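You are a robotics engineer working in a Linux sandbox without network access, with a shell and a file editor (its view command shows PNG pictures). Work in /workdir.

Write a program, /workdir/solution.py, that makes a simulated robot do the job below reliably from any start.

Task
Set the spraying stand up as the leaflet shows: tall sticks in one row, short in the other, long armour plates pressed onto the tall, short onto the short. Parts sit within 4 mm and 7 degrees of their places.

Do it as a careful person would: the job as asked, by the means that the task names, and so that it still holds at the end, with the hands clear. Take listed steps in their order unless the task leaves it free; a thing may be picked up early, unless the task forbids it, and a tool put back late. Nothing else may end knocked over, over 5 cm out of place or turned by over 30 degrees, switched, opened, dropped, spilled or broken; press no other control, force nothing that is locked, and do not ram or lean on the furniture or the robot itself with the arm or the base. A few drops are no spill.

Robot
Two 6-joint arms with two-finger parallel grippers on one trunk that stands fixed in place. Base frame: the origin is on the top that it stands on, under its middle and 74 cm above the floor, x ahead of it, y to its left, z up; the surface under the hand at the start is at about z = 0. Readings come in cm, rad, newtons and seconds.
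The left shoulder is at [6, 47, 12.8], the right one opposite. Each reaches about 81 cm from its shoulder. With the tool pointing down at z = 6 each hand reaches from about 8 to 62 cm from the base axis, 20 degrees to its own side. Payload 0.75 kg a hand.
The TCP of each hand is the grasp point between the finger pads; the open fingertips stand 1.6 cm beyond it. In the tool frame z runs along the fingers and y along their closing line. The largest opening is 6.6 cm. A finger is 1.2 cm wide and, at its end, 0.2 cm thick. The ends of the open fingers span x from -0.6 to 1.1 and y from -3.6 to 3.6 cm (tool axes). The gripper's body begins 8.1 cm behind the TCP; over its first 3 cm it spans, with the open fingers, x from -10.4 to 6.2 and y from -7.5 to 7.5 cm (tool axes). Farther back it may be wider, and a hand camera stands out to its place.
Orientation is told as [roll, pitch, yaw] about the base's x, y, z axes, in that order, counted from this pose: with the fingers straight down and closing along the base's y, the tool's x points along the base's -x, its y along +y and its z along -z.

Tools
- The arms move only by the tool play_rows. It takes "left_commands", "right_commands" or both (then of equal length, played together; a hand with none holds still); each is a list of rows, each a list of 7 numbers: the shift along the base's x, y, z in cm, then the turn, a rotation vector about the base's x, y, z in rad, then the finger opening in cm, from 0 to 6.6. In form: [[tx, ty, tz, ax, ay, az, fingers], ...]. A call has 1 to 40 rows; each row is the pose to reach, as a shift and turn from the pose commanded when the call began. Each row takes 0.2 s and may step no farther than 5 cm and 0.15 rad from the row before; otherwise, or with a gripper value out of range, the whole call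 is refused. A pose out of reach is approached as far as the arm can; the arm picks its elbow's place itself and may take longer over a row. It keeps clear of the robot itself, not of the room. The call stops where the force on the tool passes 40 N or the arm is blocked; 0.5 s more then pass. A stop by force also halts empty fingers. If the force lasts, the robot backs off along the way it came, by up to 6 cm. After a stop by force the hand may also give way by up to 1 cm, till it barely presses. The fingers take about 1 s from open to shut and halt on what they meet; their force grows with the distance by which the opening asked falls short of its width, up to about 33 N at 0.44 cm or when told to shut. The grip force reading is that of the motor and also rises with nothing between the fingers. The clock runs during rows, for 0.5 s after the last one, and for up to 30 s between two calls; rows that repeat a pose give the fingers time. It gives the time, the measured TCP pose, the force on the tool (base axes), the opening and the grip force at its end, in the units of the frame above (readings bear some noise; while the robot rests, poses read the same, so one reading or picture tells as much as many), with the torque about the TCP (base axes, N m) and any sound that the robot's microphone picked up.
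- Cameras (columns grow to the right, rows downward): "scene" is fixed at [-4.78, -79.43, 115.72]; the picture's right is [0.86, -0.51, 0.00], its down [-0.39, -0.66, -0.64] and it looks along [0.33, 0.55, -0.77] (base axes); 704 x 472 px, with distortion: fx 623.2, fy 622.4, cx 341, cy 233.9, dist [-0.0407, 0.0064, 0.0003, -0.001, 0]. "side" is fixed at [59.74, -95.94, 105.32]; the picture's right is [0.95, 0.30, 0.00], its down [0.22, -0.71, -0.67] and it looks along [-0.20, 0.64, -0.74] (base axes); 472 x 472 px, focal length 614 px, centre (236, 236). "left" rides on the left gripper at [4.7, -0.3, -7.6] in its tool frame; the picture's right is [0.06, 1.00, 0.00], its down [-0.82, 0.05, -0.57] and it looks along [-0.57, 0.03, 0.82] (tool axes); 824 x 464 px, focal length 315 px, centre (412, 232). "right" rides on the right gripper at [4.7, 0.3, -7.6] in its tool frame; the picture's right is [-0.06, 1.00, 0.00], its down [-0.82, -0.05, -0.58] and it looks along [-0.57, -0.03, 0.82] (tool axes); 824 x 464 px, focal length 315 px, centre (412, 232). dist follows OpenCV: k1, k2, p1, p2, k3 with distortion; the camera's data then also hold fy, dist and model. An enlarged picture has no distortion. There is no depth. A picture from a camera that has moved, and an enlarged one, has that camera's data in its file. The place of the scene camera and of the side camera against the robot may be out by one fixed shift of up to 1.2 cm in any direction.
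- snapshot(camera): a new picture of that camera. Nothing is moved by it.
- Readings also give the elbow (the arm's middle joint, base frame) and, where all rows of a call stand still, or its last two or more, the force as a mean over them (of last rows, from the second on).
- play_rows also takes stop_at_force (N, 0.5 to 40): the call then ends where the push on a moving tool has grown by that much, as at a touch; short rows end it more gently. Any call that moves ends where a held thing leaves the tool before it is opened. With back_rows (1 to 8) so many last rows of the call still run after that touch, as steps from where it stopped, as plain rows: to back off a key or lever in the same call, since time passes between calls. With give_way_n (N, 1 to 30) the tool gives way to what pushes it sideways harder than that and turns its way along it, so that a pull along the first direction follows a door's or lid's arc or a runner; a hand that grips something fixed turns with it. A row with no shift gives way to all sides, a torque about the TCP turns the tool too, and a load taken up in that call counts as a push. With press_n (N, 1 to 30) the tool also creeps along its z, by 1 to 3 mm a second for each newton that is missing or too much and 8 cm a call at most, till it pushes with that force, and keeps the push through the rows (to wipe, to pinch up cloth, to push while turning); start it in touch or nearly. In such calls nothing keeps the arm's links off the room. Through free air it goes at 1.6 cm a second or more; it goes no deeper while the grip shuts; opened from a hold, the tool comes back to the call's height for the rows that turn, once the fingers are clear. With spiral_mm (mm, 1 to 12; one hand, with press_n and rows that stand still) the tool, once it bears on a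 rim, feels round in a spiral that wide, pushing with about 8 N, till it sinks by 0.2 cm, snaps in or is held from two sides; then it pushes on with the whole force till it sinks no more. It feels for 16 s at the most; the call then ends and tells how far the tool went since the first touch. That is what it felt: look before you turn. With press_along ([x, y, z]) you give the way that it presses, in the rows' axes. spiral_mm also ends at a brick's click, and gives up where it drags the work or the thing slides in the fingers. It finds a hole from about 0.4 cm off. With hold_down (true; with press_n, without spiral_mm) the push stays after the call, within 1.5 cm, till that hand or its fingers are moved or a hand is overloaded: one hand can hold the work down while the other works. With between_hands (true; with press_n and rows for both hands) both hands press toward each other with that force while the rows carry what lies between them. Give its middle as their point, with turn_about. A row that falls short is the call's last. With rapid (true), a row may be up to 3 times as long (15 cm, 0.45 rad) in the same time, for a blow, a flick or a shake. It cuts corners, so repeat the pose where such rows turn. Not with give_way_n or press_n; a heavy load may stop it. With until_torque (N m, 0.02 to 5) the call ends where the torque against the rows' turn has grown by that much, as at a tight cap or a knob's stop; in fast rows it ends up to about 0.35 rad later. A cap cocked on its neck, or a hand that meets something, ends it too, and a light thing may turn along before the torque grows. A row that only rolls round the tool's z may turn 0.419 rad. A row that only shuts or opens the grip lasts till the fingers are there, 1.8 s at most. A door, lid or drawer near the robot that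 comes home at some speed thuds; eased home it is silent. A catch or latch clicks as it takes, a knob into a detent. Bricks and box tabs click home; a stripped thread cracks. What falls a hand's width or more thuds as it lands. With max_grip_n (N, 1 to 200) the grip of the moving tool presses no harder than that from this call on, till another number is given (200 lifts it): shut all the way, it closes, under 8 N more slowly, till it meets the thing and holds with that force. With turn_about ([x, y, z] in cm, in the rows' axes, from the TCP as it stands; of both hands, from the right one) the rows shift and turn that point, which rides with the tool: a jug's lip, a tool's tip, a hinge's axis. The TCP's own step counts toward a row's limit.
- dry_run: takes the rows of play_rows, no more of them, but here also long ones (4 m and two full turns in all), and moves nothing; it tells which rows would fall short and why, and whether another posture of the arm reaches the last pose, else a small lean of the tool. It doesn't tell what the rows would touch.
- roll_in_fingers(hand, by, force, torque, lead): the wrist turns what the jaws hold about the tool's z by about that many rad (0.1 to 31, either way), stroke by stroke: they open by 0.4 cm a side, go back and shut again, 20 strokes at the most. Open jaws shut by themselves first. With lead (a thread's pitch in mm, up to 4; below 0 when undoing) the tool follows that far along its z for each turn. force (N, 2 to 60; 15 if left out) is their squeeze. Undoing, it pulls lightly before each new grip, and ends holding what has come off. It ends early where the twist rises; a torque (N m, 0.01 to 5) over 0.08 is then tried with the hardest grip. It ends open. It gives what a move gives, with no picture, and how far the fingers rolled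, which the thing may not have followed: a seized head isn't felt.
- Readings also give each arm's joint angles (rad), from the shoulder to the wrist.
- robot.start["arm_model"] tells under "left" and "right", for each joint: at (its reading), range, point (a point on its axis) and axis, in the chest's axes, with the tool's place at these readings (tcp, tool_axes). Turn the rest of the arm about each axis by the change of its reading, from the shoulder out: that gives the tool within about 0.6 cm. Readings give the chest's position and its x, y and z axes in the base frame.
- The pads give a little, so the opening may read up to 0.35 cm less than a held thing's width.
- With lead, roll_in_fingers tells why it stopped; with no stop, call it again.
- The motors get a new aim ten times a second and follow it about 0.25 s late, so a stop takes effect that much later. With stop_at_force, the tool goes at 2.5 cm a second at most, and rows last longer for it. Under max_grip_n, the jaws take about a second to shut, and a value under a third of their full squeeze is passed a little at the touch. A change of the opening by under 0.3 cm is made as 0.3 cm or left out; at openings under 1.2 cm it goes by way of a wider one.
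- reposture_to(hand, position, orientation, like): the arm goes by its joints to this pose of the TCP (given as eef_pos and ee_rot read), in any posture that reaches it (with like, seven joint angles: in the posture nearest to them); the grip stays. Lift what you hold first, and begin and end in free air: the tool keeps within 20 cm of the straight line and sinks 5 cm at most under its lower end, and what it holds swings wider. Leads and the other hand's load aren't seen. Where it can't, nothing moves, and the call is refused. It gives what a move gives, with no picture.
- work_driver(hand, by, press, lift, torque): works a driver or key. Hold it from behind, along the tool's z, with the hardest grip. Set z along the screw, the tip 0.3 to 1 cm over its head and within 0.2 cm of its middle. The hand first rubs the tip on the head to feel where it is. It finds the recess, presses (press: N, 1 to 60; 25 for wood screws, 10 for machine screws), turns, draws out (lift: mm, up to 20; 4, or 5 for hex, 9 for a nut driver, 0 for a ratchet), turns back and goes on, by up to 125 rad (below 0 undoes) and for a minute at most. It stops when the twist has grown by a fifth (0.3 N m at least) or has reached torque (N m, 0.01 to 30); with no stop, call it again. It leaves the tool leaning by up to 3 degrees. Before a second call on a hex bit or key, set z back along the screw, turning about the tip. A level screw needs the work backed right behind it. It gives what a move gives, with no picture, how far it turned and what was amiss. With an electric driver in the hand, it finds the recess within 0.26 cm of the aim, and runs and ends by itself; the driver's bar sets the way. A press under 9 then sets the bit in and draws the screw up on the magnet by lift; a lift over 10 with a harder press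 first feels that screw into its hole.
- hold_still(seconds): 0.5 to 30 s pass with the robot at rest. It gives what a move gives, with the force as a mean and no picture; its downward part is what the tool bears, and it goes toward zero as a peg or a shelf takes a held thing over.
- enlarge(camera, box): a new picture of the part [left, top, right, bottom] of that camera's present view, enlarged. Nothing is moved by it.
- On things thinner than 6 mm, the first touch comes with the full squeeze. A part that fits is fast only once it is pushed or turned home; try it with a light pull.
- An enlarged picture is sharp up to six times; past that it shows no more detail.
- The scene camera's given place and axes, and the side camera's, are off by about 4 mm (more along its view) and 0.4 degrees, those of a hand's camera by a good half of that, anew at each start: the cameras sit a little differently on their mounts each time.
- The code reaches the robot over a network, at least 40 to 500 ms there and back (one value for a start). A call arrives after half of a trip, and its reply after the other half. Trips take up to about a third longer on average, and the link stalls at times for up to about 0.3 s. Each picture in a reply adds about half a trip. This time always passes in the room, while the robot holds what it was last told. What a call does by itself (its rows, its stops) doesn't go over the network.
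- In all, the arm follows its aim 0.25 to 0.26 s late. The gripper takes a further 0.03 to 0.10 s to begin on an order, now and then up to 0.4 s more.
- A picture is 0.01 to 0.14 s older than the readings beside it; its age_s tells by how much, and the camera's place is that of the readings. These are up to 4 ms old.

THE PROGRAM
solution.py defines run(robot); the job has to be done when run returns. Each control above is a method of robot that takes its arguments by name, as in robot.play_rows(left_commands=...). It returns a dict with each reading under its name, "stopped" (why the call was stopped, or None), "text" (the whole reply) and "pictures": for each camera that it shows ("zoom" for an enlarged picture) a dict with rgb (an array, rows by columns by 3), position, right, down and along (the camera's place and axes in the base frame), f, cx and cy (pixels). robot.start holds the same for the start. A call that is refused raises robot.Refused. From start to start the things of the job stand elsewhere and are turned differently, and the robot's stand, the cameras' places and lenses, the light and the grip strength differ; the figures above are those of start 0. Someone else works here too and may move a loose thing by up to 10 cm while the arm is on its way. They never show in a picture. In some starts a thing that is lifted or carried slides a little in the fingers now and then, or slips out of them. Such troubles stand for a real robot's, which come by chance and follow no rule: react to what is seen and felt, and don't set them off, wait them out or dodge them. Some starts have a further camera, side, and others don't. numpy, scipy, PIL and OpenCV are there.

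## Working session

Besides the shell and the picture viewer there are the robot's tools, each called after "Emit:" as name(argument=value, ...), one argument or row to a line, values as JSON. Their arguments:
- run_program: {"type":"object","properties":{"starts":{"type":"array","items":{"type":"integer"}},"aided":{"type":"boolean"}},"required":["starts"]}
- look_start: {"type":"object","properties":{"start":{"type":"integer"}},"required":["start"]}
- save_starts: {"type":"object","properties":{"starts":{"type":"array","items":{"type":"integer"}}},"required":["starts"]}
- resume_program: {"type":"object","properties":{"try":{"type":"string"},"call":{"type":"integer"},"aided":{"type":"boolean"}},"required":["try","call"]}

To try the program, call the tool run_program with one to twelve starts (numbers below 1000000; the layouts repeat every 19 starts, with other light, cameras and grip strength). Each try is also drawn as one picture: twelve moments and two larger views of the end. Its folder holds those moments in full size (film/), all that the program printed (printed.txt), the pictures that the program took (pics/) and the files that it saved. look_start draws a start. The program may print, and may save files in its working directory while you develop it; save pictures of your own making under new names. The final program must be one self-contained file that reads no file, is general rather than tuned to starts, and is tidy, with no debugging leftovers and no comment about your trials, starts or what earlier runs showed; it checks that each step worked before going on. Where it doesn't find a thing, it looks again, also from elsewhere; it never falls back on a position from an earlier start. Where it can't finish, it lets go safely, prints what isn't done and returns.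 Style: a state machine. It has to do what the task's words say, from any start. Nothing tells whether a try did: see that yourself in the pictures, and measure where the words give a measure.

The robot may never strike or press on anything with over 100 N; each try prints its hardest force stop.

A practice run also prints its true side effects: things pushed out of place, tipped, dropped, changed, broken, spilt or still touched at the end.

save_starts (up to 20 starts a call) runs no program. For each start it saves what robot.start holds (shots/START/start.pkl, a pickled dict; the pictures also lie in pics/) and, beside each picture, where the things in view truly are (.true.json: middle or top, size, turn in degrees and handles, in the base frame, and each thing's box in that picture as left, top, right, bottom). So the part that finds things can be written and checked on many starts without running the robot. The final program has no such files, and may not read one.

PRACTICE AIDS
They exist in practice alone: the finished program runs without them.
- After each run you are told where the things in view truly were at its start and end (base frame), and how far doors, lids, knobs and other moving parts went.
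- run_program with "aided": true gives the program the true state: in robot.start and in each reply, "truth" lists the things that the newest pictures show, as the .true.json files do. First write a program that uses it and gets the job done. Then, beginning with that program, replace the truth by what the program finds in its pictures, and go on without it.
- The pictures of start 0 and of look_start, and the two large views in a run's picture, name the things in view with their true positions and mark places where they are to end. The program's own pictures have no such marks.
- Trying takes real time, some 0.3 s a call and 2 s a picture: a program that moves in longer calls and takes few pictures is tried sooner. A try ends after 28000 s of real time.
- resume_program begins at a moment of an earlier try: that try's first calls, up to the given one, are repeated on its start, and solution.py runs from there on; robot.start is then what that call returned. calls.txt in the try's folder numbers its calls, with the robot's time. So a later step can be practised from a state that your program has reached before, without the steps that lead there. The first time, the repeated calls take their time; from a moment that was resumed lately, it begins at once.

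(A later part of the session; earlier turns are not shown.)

```bash
cd /workdir; cat src/90_job.py
```

```text
# -------------------------------------------------------- the state machine

class State(enum.Enum):
    ORIENT = "calibrate the arms and find the fixtures"
    CHOOSE = "decide which part goes where next"
    SEARCH = "look for parts that are not accounted for"
    APPROACH = "hover over the part and measure it"
    GRIP = "close the fingers on the part"
    CARRY = "bring the part over its place"
    ALIGN = "line the part up just above its place"
    INSERT = "put a stick into its hole"
    PRESS = "press a plate onto its stick"
    SET_DOWN = "lay a part on the mat"
    LAY_ASIDE = "get rid of a part that is held badly"
    RELEASE = "let go and draw back"
    CHECK = "see that the part is where it was put"
    THUMB = "press a stiff plate home with the shut fingers"
    TURN = "turn a mounted plate into line"
    INSPECT = "look over the whole stand"
    RECOVER = "get clear after a step went wrong"
    FINISH = "park the arms and report"


class Job:
    # Tool poses for the first looks, for the left arm: offset from the mat's middle, yaw and lean in degrees.
    SURVEY = [((0, 37, 25), -90, -10), ((-8, 25, 22), 0, -15), ((-10, 20, 20), -180, -5),
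              ((4, 17, 20), -70, 5), ((-6, 22, 17), -45, 20), ((6, 32, 20), 40, 0)]
    MAX_TROUBLES, MAX_SEARCHES, MAX_INSPECTIONS, MAX_STATES = 40, 14, 16, 1200
    MAX_FAILURES = 5
    SKEW_TOLERANCE = 3.5 * DEG

    def __init__(self, robot):
        self.robot = robot
        self.random = np.random.default_rng(0)
        self.balance = {name: white_balance(picture["rgb"]) for name, picture in robot.start["pictures"].items()}
        self.world = self.locator = self.arm = None
        self.leg = self.hold = self.place = self.goal = None
        self.twist, self.opening = np.eye(4), WIDE_OPEN
        self.troubles = self.searches = self.inspections = 0
        self.cleared, self.inspected = set(), set()

    def run(self):
        state = State.ORIENT
        for _ in range(self.MAX_STATES):
            state = self.step(state)
            if state is State.FINISH or self.troubles > self.MAX_TROUBLES:
                break
        if self.hold:
            self.step(State.LAY_ASIDE)
        self.step(State.FINISH)

    def step(self, state):
        try:
            return getattr(self, state.name.lower())()
        except (Trouble, ValueError, self.robot.Refused) as trouble:
            print(f"Could not {state.value}: {trouble}")
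            self.troubles += 1
            return State.FINISH if state is State.ORIENT else State.RECOVER

    # Looking and moving

    def look(self):
        name = self.arm.name
        picture = self.robot.snapshot(camera=name)["pictures"][name]
        if self.balance[name] is None:
            self.balance[name] = white_balance(picture["rgb"])
        view = View(picture, self.balance["scene"] if self.balance[name] is None else self.balance[name])
        view.marks = self.locator.locate(self.arm, view)
        return view

    def try_travel(self, T, opening=None):
        """Takes the tool to the pose T, if there is a free way; empty fingers open so far."""
        arm = self.arm
        balls = self.hold.balls() if self.hold else hand_balls(max(arm.opening, opening))
        waypoints = Room(self.world, arm).path(arm.joints_for(T), balls)
        if waypoints is not None:
            arm.grip = arm.grip if self.hold else opening
            arm.move(waypoints)
        return waypoints is not None

    def travel(self, T, opening=None):
        if not self.try_travel(T, opening):
            raise Trouble(f"there is no free way for the {self.arm.name} arm")

    def park(self):
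        self.travel(pose(self.arm.kin.shoulder + (27, 0, 11), tool_rotation(0, 10 * DEG)), self.arm.grip)

    def use(self, arm):
        """Makes this arm the one at work; the other one waits at its own side."""
        if self.arm not in (None, arm):
            self.park()
        self.arm = arm

    def look_at(self, points, weights):
        vantage = find_vantage(self.world, points, weights, self.arm, self.random)
        if vantage is None:
            raise Trouble("no arm can get a view")
        self.use(vantage[0])
        self.travel(vantage[1], WIDE_OPEN)
        return self.look()

    def seek_mat(self):
        """Seeks the mat with the fixed cameras and, failing that, with those on the hands and in new pictures."""
        pictures = dict(self.robot.start["pictures"])
        for cameras in 2 * [("scene", "side"), ("left", "right")]:
            names = [name for name in cameras if self.balance.get(name) is not None]
            mat = find_mat([View(pictures[name], self.balance[name]) for name in names]) if names else None
            if mat is not None:
                return mat
            pictures.update({name: self.robot.snapshot(camera=name)["pictures"][name] for name in names})
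        raise Trouble("the mat does not show")

    def survey(self, arm, jitter):
        self.use(arm)
        views = []
        for shift, yaw, lean in self.SURVEY:
            position = self.world.mat[:3, 3] + np.multiply(shift, (1, arm.side, 1))
            position[:2] += self.random.uniform(-jitter, jitter, 2)
            self.travel(pose(position, tool_rotation(yaw * arm.side * DEG, lean * DEG)), WIDE_OPEN)
            views.append(self.look())
        return [view for view in views if view.marks]

    def find_fixtures(self, views):
        """Seeks the stand, the racks and the leaflet in these views; tells whether stand and racks are known now."""
        world = self.world
        if not self.locator.stand_known:
            stand = find_stand(views, world.mat)
            if stand is None:
                return False
            world.calibration.x[:3], self.locator.stand_known = stand, True
        for kind in (TALL_STICK, SHORT_STICK):
            rack = None if kind in world.racks else find_rack(views, world.mat, kind)
            if rack is not None:
                world.add_rack(kind, rack, views)
        world.leaflet = find_leaflet(views, world.mat)
        return len(world.racks) == 2

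    def measure_hold(self, strict=True):
        """Looks how the part sits in the fingers; unless strict, it is enough that they feel it."""
        view = self.look()
        if self.hold.lost or (not self.hold.measure(view, self.world) and strict):
            raise Trouble(f"the {self.hold.kind.name} does not show in the fingers")
        return view

    def place_pose(self):
        """The pose in which the held part is to be let go."""
        return (self.world.seat(*self.place.mount) if self.place.mount else self.place.T) @ self.twist

    def over_place(self, height):
        """The point so far above where the held part's foot is to end."""
        return apply(self.place_pose(), (height - self.hold.kind.half[2]) * EZ)

    def miss(self):
        """How far the held part's foot is beside its place, and how far above it."""
        gap = apply(self.arm.tool, self.hold.foot) - self.over_place(0)
        return np.linalg.norm(gap[:2]), gap[2]

    def reach_mounted(self, T):
        """Hovers over the mounted plate in question as if it had the pose T; returns the leg that grips it so."""
        part = self.world.mounted[self.place.mount]
        part.failures += 1
        self.inspected.clear()
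        self.leg = leg = find_handle(self.world, part, T)
        if leg is None:
            raise Trouble(f"the {part.kind.name} is out of reach")
        self.use(leg.arm)
        self.travel(backed(T @ leg.grasp, BACK_OFF), leg.opening)
        self.look()
        return leg

    # Choosing

    def blocked_later(self):
        """A leg that moves a plate from where the growing rows would wall it in, or None."""
        world, later = self.world, copy.copy(self.world)
        stand = Solids([(world.calibration.stand, (*STAND_HALF, STAND_TOP))])
        for part in world.loose:
            kind, earlier = part.kind, list(STEPS)[:list(STEPS).index(part.kind)]
            pending = {place.mount: Part(other, place.T) for other in earlier for place in world.open_places(other)}
            if isinstance(kind, Stick) or not pending or part in self.cleared or stand.distance(part.centre) > 5.9:
                continue
            later.loose = [other for other in world.loose if other.kind not in earlier]
            later.mounted = {**world.mounted, **pending}
            now, then = (Planner(state, kind, [part]).route(state.resting_places(kind), direct=True)
                         for state in (world, later))
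            if now and (then is None or then.cost > now.cost + 1.5) and part.failures < 3:
                return Planner(world, kind, [part]).route(world.resting_places(kind, upright=True)) or now
            self.cleared.add(part)
        return None

    def next_leg(self, kind):
        """The next leg towards the place that is begun or, else, the one that is hardest to fill."""
        world = self.world
        parts = [part for part in world.loose if part.kind is kind and part.failures < self.MAX_FAILURES]
        planner = Planner(world, kind, parts)
        places = [place for place in world.open_places(kind) if world.is_free(kind, place.T)]
        for choice in ([place for place in places if place.mount == self.goal], places):
            routes = [(leg, place) for place in choice for leg in [planner.route([place])] if leg]
            if routes:
                leg, place = max(routes, key=lambda route: route[0].cost)
                self.goal = place.mount
                return leg
        for part in world.loose:
            if not all(world.is_free(kind, place.T, only=part) for place in world.open_places(kind)):
                return Planner(world, part.kind, [part]).route(world.resting_places(part.kind))
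        return None

    def touch_up(self):
        """The state that sets right a mounted plate which is not home or not in line, or None."""
        for mount, part in self.world.mounted.items():
            if isinstance(part.kind, Plate) and part.failures < self.MAX_FAILURES:
                self.place = Place(self.world.seat(*mount), mount=mount)
                if not part.home and part.failures < self.MAX_FAILURES - 1:
                    return State.THUMB
                if abs(self.world.skew(mount)) > self.SKEW_TOLERANCE:
                    return State.TURN
        return None

    # States

    def orient(self):
        mat = self.seek_mat()
        calibration = Calibration(("left", "right"), np.r_[mat[:2, 3], 0])
        arms = [Arm(self.robot, name, calibration) for name in ("left", "right")]
        self.world, self.locator, self.arm = World(calibration, mat, arms), Locator(calibration, mat, arms), arms[1]
        views = {arm: [] for arm in arms}
        for turn, arm in enumerate(3 * arms):
            views[arm] = views[arm][-3:] + self.survey(arm, 3.0 * (turn > 1))
            seen = sum(views.values(), [])
            if min(map(len, views.values())) >= 3 and self.find_fixtures(seen):
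                self.world.suspect()
                for view in seen:
                    self.world.scan(view)
                return State.CHOOSE
        raise Trouble("the stand or a rack of sticks does not show")

    def choose(self):
        world, self.leg = self.world, None
        kind = next((kind for kind in STEPS if world.open_places(kind)), None)
        state = self.touch_up()
        if state or kind is None:
            return state or State.INSPECT
        if any(world.missing(kind) > 0 for kind in STEPS) and self.searches < self.MAX_SEARCHES:
            return State.SEARCH
        self.leg = self.blocked_later() or self.next_leg(kind)
        if self.leg is None:
            self.searches, self.troubles = 0, self.troubles + 5
            world.loose = [part for part in world.loose if part.kind.colour != kind.colour]
            world.suspect()
            raise Trouble(f"no {kind.name} is in sight and in reach")
        return State.APPROACH

    def search(self):
        world = self.world
        self.searches += 1
        doubtful = [part.centre + 0.7 * EZ for part in world.loose if isinstance(part.kind, Plate)
                    and part.best_scale < (17 if world.missing(part.kind) < 0 else 12)]
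        world.scan(self.look_at(np.vstack([world.cells, *doubtful]), np.r_[world.unseen + 1e-6, [3.0] * len(doubtful)]))
        if all(world.missing(kind) <= 0 for kind in STEPS):
            self.searches = 0
        return State.CHOOSE

    def approach(self):
        leg, world = self.leg, self.world
        part, kind = leg.part, leg.part.kind
        part.failures += 0.4
        self.inspected.clear()
        self.use(leg.arm)
        for _ in range(3):
            hover = backed(part.T @ leg.grasp, BACK_OFF)
            self.travel(hover, leg.opening)
            view = self.look()
            if not world.study(part, view):
                world.forget(part)
                raise Trouble(f"the {kind.name} does not show where it was")
            world.scan(view)
            leg.opening = Room(world, self.arm, part).opening_for(part.T @ leg.grasp, leg.width)
            if part not in world.loose or part.kind is not kind or leg.opening is None:
                break
            if is_near(hover, backed(part.T @ leg.grasp, BACK_OFF), 1.0, 8 * DEG):
                return State.GRIP
        return State.CHOOSE

    def grip(self):
        leg, arm, part = self.leg, self.arm, self.leg.part
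        part.failures += 0.6
        arm.grip, before = leg.opening, part.T
        arm.glide(backed(part.T @ leg.grasp, 2.2))
        if not self.world.study(part, self.look()) or not is_near(before, part.T, 0.6, 10 * DEG):
            raise Trouble(f"the {part.kind.name} is not where it was")
        if arm.settle(part.T @ leg.grasp, Hold.PADS[:3, 3]) > 0.5:
            raise Trouble(f"the fingers do not get down to the {part.kind.name}")
        hold = Hold(arm, part, leg.width)
        arm.set_grip(0)
        if not leg.width - 0.45 < arm.opening < leg.width + 0.6:
            raise Trouble(f"the fingers closed to {arm.opening} cm on a {part.kind.name}")
        self.hold, self.place, self.twist = hold, leg.place, np.eye(4)
        self.world.loose.remove(part)
        if isinstance(part.kind, Stick) and part.upright:
            arm.creep(hold.pinch, part.centre * [1, 1, 0] + (apply(arm.tool, hold.pinch)[2] + 1.2) * EZ, stride=0.65)
        arm.glide(shifted(arm.tool, (part.centre[2] + LIFT - apply(arm.tool, hold.T[:3, 3])[2]) * EZ), speed=1.0)
        return State.CARRY

    def carry(self):
        hold, world = self.hold, self.world
        hold.attempts += 1
        if hold.attempts > 9:
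            return State.LAY_ASIDE
        self.measure_hold(strict=False)
        room, grasps = Room(world, self.arm), Grasps([(inv(hold.T), hold.width, 0.0, hold.firm)])
        places = []
        if hold.attempts <= 6:
            places = [self.place] + (world.open_places(hold.kind) if self.place.mount else [])
        for place in places + world.resting_places(hold.kind):
            on_mat = not (place.mount or place.in_hole)
            reach = Reach([room], hold.kind, place, grasps, hold.kind.SETTLING if on_mat else (0,))
            reach.check(0, 0)
            if np.isfinite(reach.best[0, 0]) and world.is_ready(hold.kind, place):
                chosen, self.opening = reach.choices[0, 0]
                self.place, self.twist = place, inv(place.T) @ chosen
                if self.try_travel(shifted(chosen @ inv(hold.T), LIFT * EZ)):
                    return State.ALIGN
        return State.LAY_ASIDE

    def align(self):
        hold, arm, place = self.hold, self.arm, self.place
        before = hold.T
        self.world.scan(self.measure_hold(strict=False))
        if not is_near(before, hold.T, 0.8, 8 * DEG) or not self.world.is_ready(hold.kind, place):
            return State.CARRY
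        if not (place.mount or place.in_hole):
            return State.SET_DOWN
        if np.linalg.norm(offset(self.place_pose(), arm.tool @ hold.T)[3:]) > 2 * DEG or self.miss()[0] > 0.5:
            arm.glide(shifted(self.place_pose() @ inv(hold.T), (LIFT - 0.3) * EZ), speed=1.0)
        stick = isinstance(hold.kind, Stick)
        arm.creep(hold.foot, self.over_place(0.4 + (Stick.PEG if stick else Stick.PIN)), stride=0.7)
        for _ in range(3):
            self.measure_hold()
            if self.miss()[0] < 0.17:
                return State.INSERT if stick else State.PRESS
            arm.trim(hold.foot, self.over_place(0))
        raise Trouble(f"the {hold.kind.name} does not come over its place")

    def insert(self):
        """The stick is led all the way in; it is never let fall into its hole."""
        hold, arm = self.hold, self.arm
        self.world.calibration.loosen_stand()
        arm.creep(hold.foot, self.over_place(Stick.PEG - 0.8))
        self.measure_hold()
        aside, height = self.miss()
        if aside > 0.4 or height > Stick.PEG - 0.35:
            raise Trouble(f"the {hold.kind.name} misses its hole")
        arm.creep(hold.pinch, self.over_place(np.linalg.norm(hold.pinch - hold.foot)))
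        return State.RELEASE

    def press(self):
        """The plate is tried lightly on its pin, and eased again, before it is loaded."""
        hold, arm = self.hold, self.arm
        self.world.calibration.loosen_stand()
        snaps = arm.snaps
        for height in (0.0, 1.1, 0.0):
            if arm.snaps == snaps:
                arm.creep(hold.foot, self.over_place(height))
        if arm.snaps == snaps and self.miss()[1] < 0.8:
            for _ in arm.push(hold.foot, self.over_place(0.25)[2], (6, 9, 12, 15, 18, 20, 22, 24, 26)):
                if arm.snaps > snaps or not -0.45 < self.miss()[1] < 0.65:
                    break
            arm.relax()
        hold.part.home = arm.snaps > snaps
        if not hold.part.home:
            self.measure_hold()
            if self.miss()[1] < -0.8:
                self.world.strike_off((hold.kind.stick, self.place.mount[1]))
            if not is_near(arm.tool @ hold.T, self.place_pose(), 0.5, 10 * DEG):
                raise Trouble(f"the {hold.kind.name} does not go onto its pin")
        return State.RELEASE

    def set_down(self):
        self.arm.settle(shifted(self.place_pose() @ inv(self.hold.T), 0.08 * EZ), self.hold.T[:3, 3])
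        return State.RELEASE

    def lay_aside(self):
        arm, hold = self.arm, self.hold
        tool = next((tool for tool in find_drops(self.world, hold) if self.try_travel(shifted(tool, LIFT * EZ))), None)
        self.look()
        if tool is None:
            below = [shifted(arm.tool, -depth * EZ) for depth in np.arange(0, 30, 0.2)]
            gaps = np.minimum(*Room(self.world, arm).gaps(arm.joints_for(below), hold.balls()))
            tool = below[np.argmin(gaps > 0.2)]
        arm.settle(tool, hold.T[:3, 3])
        arm.set_grip(arm.opening + 1.5)
        self.hold, self.searches = None, 0
        self.world.suspect(apply(arm.tool, hold.T[:3, 3]))
        arm.glide(backed(arm.tool, BACK_OFF))
        self.world.scan(self.look())
        return State.CHOOSE

    def release(self):
        arm, part, place = self.arm, self.hold.part, self.place
        self.hold = self.leg = None
        part.T, part.sights, part.failures = place.T, [], 0
        if place.mount:
            self.world.mounted[place.mount] = part
        else:
            self.world.loose.append(part)
        arm.set_grip(self.opening)
        arm.glide(backed(arm.tool, BACK_OFF))
        return State.CHECK

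    def check(self):
        view = self.look()
        if self.place.mount:
            self.world.verify(self.place.mount, view)
        self.world.scan(view)
        return State.CHOOSE

    def thumb(self):
        leg = self.reach_mounted(self.place.T)
        arm, part, seat, snaps = self.arm, leg.part, self.world.seat(*self.place.mount), self.arm.snaps
        arm.set_grip(0)
        tool, top = seat @ leg.grasp, apply(seat, part.kind.half * EZ)
        tip = min(finger_corners(0, 1, FINGER[:1])[::2], key=lambda corner: apply(tool, corner)[2])
        arm.glide(shifted(tool, top + 1.4 * EZ - apply(tool, tip)), speed=1.0)
        arm.trim(tip, top)
        arm.creep(tip, top + 0.6 * EZ)
        if np.linalg.norm((apply(arm.tool, tip) - top)[:2]) > 0.35:
            raise Trouble(f"the fingers do not come over the {part.kind.name}")
        for _ in arm.push(tip, top[2] + 0.2, range(8, 37, 4)):
            if arm.snaps > snaps or apply(arm.tool, tip)[2] < top[2] - 0.6:
                break
        arm.relax()
        part.home = arm.snaps > snaps
        arm.glide(shifted(backed(arm.tool, BACK_OFF - 2), EZ))
        arm.set_grip(WIDE_OPEN)
        return State.CHECK

    def turn(self):
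        """Fingers that shut on a plate's sides turn it, with its stick, into line with themselves."""
        mount = self.place.mount
        skew = self.world.skew(mount)
        twist = flat_pose(0, 0, skew - np.clip(skew, -20 * DEG, 20 * DEG))
        leg = self.reach_mounted(self.place.T @ twist)
        arm, aim = self.arm, self.world.seat(*mount) @ twist
        arm.glide(backed(aim @ leg.grasp, 2.2))
        if arm.settle(aim @ leg.grasp, Hold.PADS[:3, 3]) > 0.4:
            raise Trouble(f"the fingers do not get round the {leg.part.kind.name}")
        arm.set_grip(0)
        arm.set_grip(leg.opening)
        leg.part.T = aim
        arm.glide(backed(arm.tool, BACK_OFF))
        return State.CHECK

    def inspect(self):
        world = self.world
        waiting = [mount for mount in world.mounted if isinstance(mount[0], Plate) and mount not in self.inspected]
        if not waiting or self.inspections >= self.MAX_INSPECTIONS:
            return State.FINISH
        self.inspections += 1
        tops = np.array([world.seat(*mount)[:3, 3] + 0.8 * EZ for mount in waiting])
        view = self.look_at(tops, np.ones(len(tops)))
        self.inspected.update(mount for mount in waiting if world.verify(mount, view))
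        return State.CHOOSE

    def recover(self):
        arm, hold = self.arm, self.hold
        if hold and not hold.lost:
            aside, height = self.miss()
            if aside < 2 and height < LIFT - 0.5:
                arm.creep(hold.foot, apply(arm.tool, hold.foot) + (LIFT - max(height, 0)) * EZ)
            return State.CARRY
        if hold:
            self.hold, self.searches = None, 0
            self.world.suspect(arm.tool[:3, 3])
        elif self.leg:
            self.world.failed_grasps.append((self.leg.arm, self.leg.part.T @ self.leg.grasp))
        arm.set_grip(max(arm.opening + 1.0, 3.0))
        if np.minimum(*Room(self.world, arm).gaps(arm.q, hand_balls(arm.opening))) < 1.5:
            arm.glide(backed(arm.tool, 4.0))
        self.world.scan(self.look())
        return State.CHOOSE

    def finish(self):
        mounted = self.world.mounted if self.world else {}
        undone = [f"{kind.name} {hole % 4 + 1}" for kind, holes in STEPS.items() for hole in holes
                  if (kind, hole) not in mounted or (isinstance(kind, Plate) and not (
                      mounted[kind, hole].home and abs(self.world.skew((kind, hole))) < 7 * DEG))]
        print("Not done: " + ", ".join(undone) if undone else "The stand is set up.")
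        if self.arm:
            self.park()
        return State.FINISH


def run(robot):
    Job(robot).run()
```

```bash
cd /workdir; cat src/10_head.py src/25_arm.py src/80_hold.py
```

```text
"""Sets up the spraying stand: tall sticks, long plates, short sticks, short plates.

The arms are calibrated as they work, from what the hand cameras see of the
mat's grid and the stand's rings. Every part is located, picked, measured in
the fingers, put in its place and then checked in a new picture.
Lengths are in cm, angles in rad; poses are 4 x 4 matrices in the base frame.
"""
import copy
import enum
import itertools
from dataclasses import dataclass, field

import cv2
import numpy as np
from numpy.linalg import inv
from scipy.ndimage import gaussian_filter1d
from scipy.spatial.transform import Rotation

DEG = np.pi / 180
PIXEL_CENTRE = 0.5
EX, EY, EZ = np.eye(3)
CORNERS = np.array(list(itertools.product((-1, 1), repeat=3)))
LATTICE = np.mgrid[-1:1:9j, -1:1:5j, -1:1:9j].reshape(3, -1).T

# Sizes of the things on the table.
MAT_HALF = np.array([15.0, 40.0])
MAT_TOP = 0.8
GRID_STEP = 5.0
GRID_MARGIN = 2.0
LABEL = np.array([[x, y, MAT_TOP] for x in (-15.1, -13.2) for y in (21.5, 37.7)])
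STAND_HALF = np.array([5.8, 11.3])
STAND_TOP = 3.2
HOLE_PITCH = 5.4
RING_RADIUS = 0.78
RACK_HALF = np.array([1.8, 10.0, 0.95])
RACK_TOP = 2.7
RACK_HOLES = np.array([[0, y, RACK_HALF[2]] for y in (-7.5, -2.5, 2.5, 7.5)])
LEAFLET_WIDTH, LEAFLET_LENGTH, LEAFLET_SLOPE = 42.5, 28.0, 56 * DEG
HOLES = np.array([[row * HOLE_PITCH / 2, col * HOLE_PITCH / 2, STAND_TOP]
                  for row in (1, -1) for col in (-3, -1, 1, 3)])


class Trouble(Exception):
    """A step did not work; the state machine decides what to do about it."""


# ---------------------------------------------------------------- geometry

def unit(v):
    v = np.asarray(v, float)
    return v / np.maximum(np.linalg.norm(v, axis=-1, keepdims=True), 1e-12)


def rot(vector):
    return Rotation.from_rotvec(vector).as_matrix()


def rotvec(matrix):
    return Rotation.from_matrix(matrix).as_rotvec()


def pose(position=(0, 0, 0), rotation=None):
    T = np.eye(4)
    T[:3, 3] = position
    if rotation is not None:
        T[:3, :3] = rotation
    return T


def flat_pose(x, y, yaw, z=0.0):
    return pose((x, y, z), rot(EZ * yaw))


def apply(T, points):
    return np.asarray(points, float) @ T[:3, :3].T + T[:3, 3]


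def shifted(T, shift):
    T = np.array(T)
    T[..., :3, 3] += shift
    return T


def backed(T, distance):
    """Tool poses drawn back along their fingers."""
    return shifted(T, -distance * T[..., :3, 2])


def nudged(T, step):
    """T shifted by step[:3] and turned by step[3:], both in its own axes."""
    return T @ pose(step[:3], rot(step[3:]))


def offset(A, B):
    """The step that nudges A onto B."""
    D = inv(A) @ B
    return np.r_[D[:3, 3], rotvec(D[:3, :3])]


def is_near(A, B, distance, angle):
    step = offset(A, B)
    return np.linalg.norm(step[:3]) < distance and np.linalg.norm(step[3:]) < angle


def angle_between(a, b):
    return float(np.arccos(np.clip(unit(a) @ unit(b), -1, 1)))


def angle_about(axis, a, b):
    """Signed angle about axis from a to b; a and b may be stacks of vectors."""
    a = a - (a @ axis)[..., None] * axis
    b = b - (b @ axis)[..., None] * axis
    return np.arctan2(np.cross(a, b) @ axis, np.sum(a * b, -1))


def wrap(angle):
    return (angle + np.pi) % (2 * np.pi) - np.pi


def ramp(value, low, high):
    return np.clip((value - low) / (high - low), 0, 1)


def orthonormal(columns):
    u, _, v = np.linalg.svd(np.array(columns, float).T)
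    return u @ v


def camera_pose(picture):
    return pose(picture["position"], orthonormal([picture[key] for key in ("right", "down", "along")]))


def tool_rotation(yaw, lean=0.0):
    """Fingers down, then leant towards the heading yaw; the camera trails behind."""
    return rot(EZ * yaw) @ rot(-EY * lean) @ np.diag([-1.0, 1.0, -1.0])


# -------------------------------------------------------------------- arms

WIDE_OPEN = 6.6
FINGER_TIP = 1.65
# Cross-sections of a finger in tool axes: z, x from, x to, gap behind the pad, thickness.
FINGER = np.array([[FINGER_TIP, -0.35, 0.7, 0.0, 0.2], [0.0, -1.0, 0.95, 0.05, 0.9], [-2.0, -2.0, 1.45, 0.2, 1.8],
                   [-4.6, -3.2, 2.5, 0.4, 2.7], [-5.6, -3.0, 2.4, 0.4, 2.7]])
# Balls that cover the rest of the hand, in tool axes: x, y, z, radius.
HAND_BODY = np.array([[x, y, -8.6, 1.7] for x in (-1.4, 1.4) for y in np.linspace(-6.3, 6.3, 8)]
                     + [[4.8, y, -8.7, 1.9] for y in (-0.7, 0.7)] + [[3.2, 0, -11.0, 2.2]]
                     + [[x, 0, -11.7, 3.0] for x in (-4.5, -7.3, -10.0)]
                     + [[0, y, -12.0, 3.3] for y in (-2, 2)] + [[0, 0, -16.0, 3.5], [0, 0, -20.0, 4.0]])


def finger_corners(opening, side, sections=FINGER):
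    return np.array([[x, side * (opening / 2 + y), z]
                     for z, x0, x1, y0, y1 in sections for x in (x0, x1) for y in (y0, y1)])


def finger_skin():
    """Small balls spread over the surface of the shut finger on the +y side."""
    balls = []
    for z in (FINGER_TIP, 1.0, 0.3, -0.5, -1.3, -2.2, -3.3, -4.6, -6.2):
        x0, x1, y0, y1 = (np.interp(-z, -FINGER[:, 0], FINGER[:, k]) for k in range(1, 5))
        balls += [[x, y, z, 0.2 * ramp(-z, 0, 4)]
                  for x in np.linspace(x0, x1, int((x1 - x0) / 1.3) + 2) for y in (y0, y1)]
    return np.array(balls)


FINGER_SKIN = finger_skin()


def hand_balls(opening):
    finger = FINGER_SKIN + [0, opening / 2, 0, 0]
    return np.vstack([finger, finger * [1, -1, 1, 1], HAND_BODY])


class Arm:
    """One arm: where its hand truly is, and moves that allow for the joints' friction and give."""
    FRICTION = np.array([2.5, 10.5, 7.5, 3.0, 3.0, 2.5]) * 1e-3
    STICKING = np.array([0, 1, 1, 0, 0, 0])
    STIFFNESS = np.array([90, 280, 340, 60, 220, 50]) * 100.0

    def __init__(self, robot, name, calibration):
        self.robot, self.name, self.calibration = robot, name, calibration
        start = robot.start
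        self.kin = Kinematics(start["arm_model"][name], np.array(start["chest position"]))
        self.side = np.sign(self.kin.shoulder[1])
        self.grip = WIDE_OPEN
        self.snaps = self.looks = 0
        self.read(start)
        self.eye = inv(self.kin.forward(self.q)) @ camera_pose(start["pictures"][name])
        self.command = self.q_seen = self.q

    def read(self, reply):
        angles = Rotation.from_euler("xyz", reply[self.name + "_ee_rot"]).as_matrix()
        q = self.kin.inverse(pose(reply[self.name + "_eef_pos"], angles @ tool_rotation(0)))
        joints = np.array(reply[self.name + "_joint angles"])[Kinematics.MOVING]
        self.q = (q + joints) / 2 if np.all(np.abs(q - joints) < 0.02) else joints
        self.opening = reply[self.name + "_opening"]
        self.snaps += "snap" in str(reply.get("heard", ""))

    def read_camera(self, camera):
        """Takes the joints' state from a picture's camera pose, and averages the camera's place on the hand."""
        self.looks += 1
        if self.looks < 6:
            self.eye = nudged(self.eye, offset(self.eye, inv(self.kin.forward(self.q)) @ camera) / (self.looks + 1))
        q = self.kin.inverse(camera @ inv(self.eye))
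        self.q = q if np.all(np.abs(q - self.q) < 0.02) else self.q
        self.calibration.forget_play(self.name, self.q - self.q_seen)
        self.q_seen = self.q

    def _bias(self, q, errors):
        C = Calibration
        return errors[..., C.OFFSET] + errors[..., C.PLAY] + errors[..., C.SAG] * self.kin.gravity_arms(q)

    def tool_at(self, q, errors=None):
        """The true tool pose at these joint readings."""
        errors = self.calibration.errors(self.name) if errors is None else errors
        T = self.kin.forward(q + self._bias(q, errors))
        T[..., :3, 3] += errors[..., Calibration.BASE]
        return T

    def camera_in_tool(self, errors=None):
        errors = self.calibration.errors(self.name) if errors is None else errors
        return nudged(self.eye, errors[Calibration.EYE])

    @property
    def tool(self):
        return self.tool_at(self.q)

    def joints_for(self, T):
        """The joint readings at which the tool truly has the poses T."""
        errors = self.calibration.errors(self.name)
        q = self.kin.inverse(shifted(np.asarray(T), -errors[Calibration.BASE]))
        return q - self._bias(q - errors[Calibration.OFFSET], errors)

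    def bones(self, q):
        """The true tool poses, and the places of shoulder, elbow and wrist."""
        errors = self.calibration.errors(self.name)
        tools, points, _ = self.kin.chain(q + self._bias(q, errors))
        return shifted(tools, errors[Calibration.BASE]), points[..., [1, 2, 4], :] + errors[Calibration.BASE]

    def play(self, commands):
        """Sends joint commands as rows; returns why the call stopped, or None."""
        origin, poses = self.kin.forward(self.command), self.kin.forward(commands)
        rows = np.c_[poses[:, :3, 3] - origin[:3, 3], rotvec(poses[:, :3, :3] @ origin[:3, :3].T),
                     np.full(len(poses), self.grip)]
        reply = self.robot.play_rows(**{self.name + "_commands": rows.tolist()})
        self.read(reply)
        stopped = reply["stopped"] or next((reply[key] for key in reply if "out of reach" in key), None)
        self.command = self.q if stopped else commands[-1]
        return stopped

    def run(self, commands):
        for part in np.array_split(np.array(commands), -(-len(commands) // 22)):
            stopped = self.play(part)
            if stopped:
                raise Trouble(f"the {self.name} arm was stopped: {stopped}")

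    def _eased(self, a, b, speed):
        """Joint commands from a to b, gentle at both ends and within the limits of a row."""
        poses = self.kin.forward(np.linspace(a, b, 21))
        shift = np.linalg.norm(np.diff(poses[:, :3, 3], axis=0), axis=1).max() * 20
        turn = np.linalg.norm(rotvec(poses[1:, :3, :3] @ poses[:-1, :3, :3].swapaxes(1, 2)), axis=1).max() * 20
        count = max(1, int(np.ceil(max(shift / speed, turn / 0.135))))
        pace = np.ones(1) if count == 1 else np.r_[0.5, np.ones(count - 1), 0.5]
        return list(a + (np.cumsum(pace) / pace.sum())[:, None] * (b - a))

    def move(self, waypoints, speed=4.0):
        """Moves through joint waypoints, each command leading its goal by the joint's friction."""
        if not np.all(np.isfinite(waypoints)):
            raise Trouble(f"a pose is out of the {self.name} arm's reach")
        start = q = self.q
        lead, commands = self.command - q, []
        for goal in waypoints:
            command = q + lead
            lead = lead + (np.sign(goal - q) * self.FRICTION - lead) * ramp(np.abs(goal - q), 0.0008, 0.003)
            commands += self._eased(command, goal + lead, speed)
            q = goal
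        lead = lead * self.STICKING
        self.run(commands + commands[-1:] + [q + lead])
        lag = np.clip(self.command - self.q, -self.FRICTION, self.FRICTION)
        self.command = self.q + np.where(np.abs(q - start) > 0.015, lead, lag)

    def glide(self, T, speed=1.5):
        """Moves the tool straight to the pose T."""
        start, way = self.tool, offset(self.tool, T)
        count = int(np.ceil(max(np.linalg.norm(way[:3]) / 1.5, np.linalg.norm(way[3:]) / 0.1, 1)))
        self.move(self.joints_for([nudged(start, way * k / count) for k in range(1, count + 1)]), speed)

    def _levers(self, point):
        """How a point of the tool moves with each joint."""
        tool, pivots, axes = self.kin.chain(self.q)
        return np.cross(axes, apply(tool, point) - pivots).T

    def _sidestep(self, point, target):
        """The change, in the joints that stick least, that brings a point of the tool plumb over target."""
        ease = np.array([1.0, 0.0, 0.0, 1.5, 2.0, 0.0])
        J = self._levers(point)[:2] * ease
        return ease * (J.T @ np.linalg.solve(J @ J.T + 9 * np.eye(2), (target - apply(self.tool, point))[:2]))

    def trim(self, point, target, tolerance=0.1):
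        for _ in range(3):
            if np.linalg.norm((target - apply(self.tool, point))[:2]) > tolerance:
                self.move([self.q + self._sidestep(point, target)], speed=1.0)

    def creep(self, point, target, stride=0.5):
        """Takes a point of the tool up or down to target in short steps that keep it plumb; stops if held up."""
        way, stalls = np.sign(target[2] - apply(self.tool, point)[2]), 0
        while stalls < 2:
            height = apply(self.tool, point)[2]
            left = way * (target[2] - height)
            if left < 0.12:
                break
            step = left / np.ceil(left / stride) + 0.2 * (stalls > 0 and left > 0.45)
            here, there = self.joints_for([self.tool, shifted(self.tool, way * step * EZ)])
            self.move([self.q + there - here + 0.8 * self._sidestep(point, target)], speed=0.6)
            stalls = 0 if way * (apply(self.tool, point)[2] - height) > 0.3 * step else stalls + 1

    def settle(self, T, point, speed=1.0):
        """Glides to the pose T and brings a point of the tool to its place there; returns the miss."""
        target = apply(T, point)
        for _ in range(2):
            self.glide(T, speed)
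            if abs(apply(self.tool, point)[2] - target[2]) < 0.12:
                break
        self.trim(point, target)
        if abs(apply(self.tool, point)[2] - target[2]) > 0.22:
            self.creep(point, target)
        return np.linalg.norm(apply(self.tool, point) - target)

    def push(self, point, height, forces):
        """Presses a point of the tool down on something about so high, by each force in turn, and keeps it plumb."""
        tool, start, levers = self.kin.forward(self.q), apply(self.tool, point), self._levers(point)
        aside, drop = np.zeros(2), min(height - start[2], 0)
        for force in forces:
            give = -levers[2] * force / self.STIFFNESS
            command = (self.kin.inverse(shifted(tool, np.r_[aside, drop]))
                       + give + np.tanh(give / self.FRICTION) * self.FRICTION)
            self.run([(command + self.command) / 2, command, command])
            yield force
            gone = apply(self.tool, point) - start
            aside, drop = aside - 0.5 * gone[:2], gone[2]

    def relax(self):
        self.run(self._eased(self.command, self.q, 1.5))

        self.grip = float(min(opening, WIDE_OPEN))
        self.run([self.command] * 3)


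# ------------------------------------------------------- a part in the fingers

class Hold:
    """A part between the fingers; T is its pose in the tool's axes."""
    PADS = pose((0.15, 0, 0.9))

    def __init__(self, arm, part, width):
        self.arm, self.part, self.kind, self.width = arm, part, part.kind, width
        self.T = inv(arm.tool) @ part.T
        self.T[1, 3] = 0.0
        if isinstance(self.kind, Stick):
            axis = unit(self.T[:3, 2] * [1, 0, 1])
            self.T[:3, :3] = np.c_[np.cross(EY, axis), EY, axis]
            self.pinch = apply(self.T, apply(inv(self.T), self.PADS[:3, 3]) * EZ)
        self.taken = self.T
        self.attempts = 0

    @property
    def lost(self):
        return self.arm.opening < 0.6

    @property
    def square(self):
        """Whether the opening is what the part's width lets expect."""
        return abs(self.arm.opening + 0.12 - self.width) < 0.14

    @property
    def firm(self):
        """Whether the part is held so that it can be mounted."""
        return isinstance(self.kind, Stick) or (abs(self.T[1, 1]) > np.cos(7 * DEG) and self.T[2, 2] < -0.5
                                                and abs(apply(inv(self.T), self.PADS[:3, 3])[0]) < 1.0)

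    @property
    def foot(self):
        """The middle of the part's underside, in the tool's axes."""
        return apply(self.T, -self.kind.half * EZ)

    def balls(self):
        own = np.c_[apply(self.T, self.kind.balls[:, :3]), self.kind.balls[:, 3]]
        return np.vstack([hand_balls(self.width), own])

    def _fit_stick(self, view):
        """A stick slides along itself and swings about the pads: its coloured run tells how far."""
        kind = self.kind
        across, _, along = apply(inv(self.T), self.pinch)
        start, pinch = view.tool @ self.T @ pose(across * EX), along * EZ
        fit = fit_pose(kind, start, [view], start @ pose(pinch), (1e-3, 0.25, 1e-3, 3 * DEG, 1e-3, 1e-3), (0.3, 0.15))
        if not view.shows(apply(fit.T, kind.low * EZ)):
            return fit
        pivot = fit.T @ pose(pinch)
        turns, slides = (grid.ravel() for grid in np.meshgrid(np.arange(-40, 40.1, 1) * DEG, np.arange(-3, 3, 0.1)))
        depths = np.array([-0.4, -0.2, -0.1, 0.1, 0.2, 0.4, 0.8, 1.5])
        front = np.sign(apply(inv(pivot), view.eye)[0]) * 0.4
        probes = np.array([(front, y, z) for y in (-0.45, 0.45) for z in np.r_[kind.low + depths, kind.high - depths]])
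        points = apply(pivot, (probes - pinch + slides[:, None, None] * EZ) @ rot(np.outer(turns, EY)).swapaxes(1, 2))
        wrong = np.where(view.shows(points), np.abs(view.colour_at(kind.colour, points) - np.tile(depths > 0, 4)), 0.15)
        k = np.argmin(wrong.sum(1) + 0.6 * np.abs(slides) + 3 * np.abs(turns))
        frame = pivot @ pose(rotation=rot(EY * turns[k]))
        sigma = (0.2, 0.25, 0.5, 3 * DEG, 10 * DEG, 1e-3)
        return fit_pose(kind, frame @ pose(slides[k] * EZ - pinch), [view], frame, sigma, (0.25, 0.12, 0.12))

    def _fit_plate(self, view):
        pads = view.tool @ self.PADS
        askew = 1.5 * DEG if self.square else 15 * DEG
        sigma = (0.25, 0.1 if self.square else 0.25, 0.25, askew, 8 * DEG, askew)

        def fitted(step):
            start = nudged(pads, np.array(step, float)) @ inv(self.PADS) @ self.taken
            return fit_pose(self.kind, start, [view], pads, sigma, (0.4, 0.2, 0.1))

        fit = fitted([0] * 6)
        if fit.found < 0.9:
            steps = [(x, 0, z, 0, turn * DEG, 0) for x in (-0.7, 0, 0.7) for z in (-0.7, 0, 0.7)
                     for turn in (-25, 0, 25)]
            other = max(map(fitted, steps), key=lambda fit: fit.found * fit.seen)
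            if other.found * other.seen > fit.found * fit.seen + 0.15:
                fit, self.taken = other, inv(view.tool) @ other.T
        return fit

    def measure(self, view, world):
        """Fits the part's pose in the fingers anew, and hides it in the view; tells whether it showed."""
        whole = copy.copy(view)
        whole.masks = dict(view.masks, free=np.pad(~view.blank()[2:-2, 2:-2], 2))
        sight = world.sight(whole, apply(view.tool, self.T[:3, 3]), self.kind.half.max() + 4) or whole
        fit = self._fit_stick(sight) if isinstance(self.kind, Stick) else self._fit_plate(sight)
        stick_stays = isinstance(self.kind, Stick) and is_near(view.tool @ self.T, fit.T, 0.15, 2 * DEG)
        shown = fit.found > (0.25 if stick_stays else 0.5)
        if shown:
            self.T = inv(view.tool) @ fit.T
        box = apply(view.tool @ self.T, CORNERS * (self.kind.half + 0.3))
        view.masks["free"] = view.masks["free"] & ~view.silhouette(box)
        return shown
```

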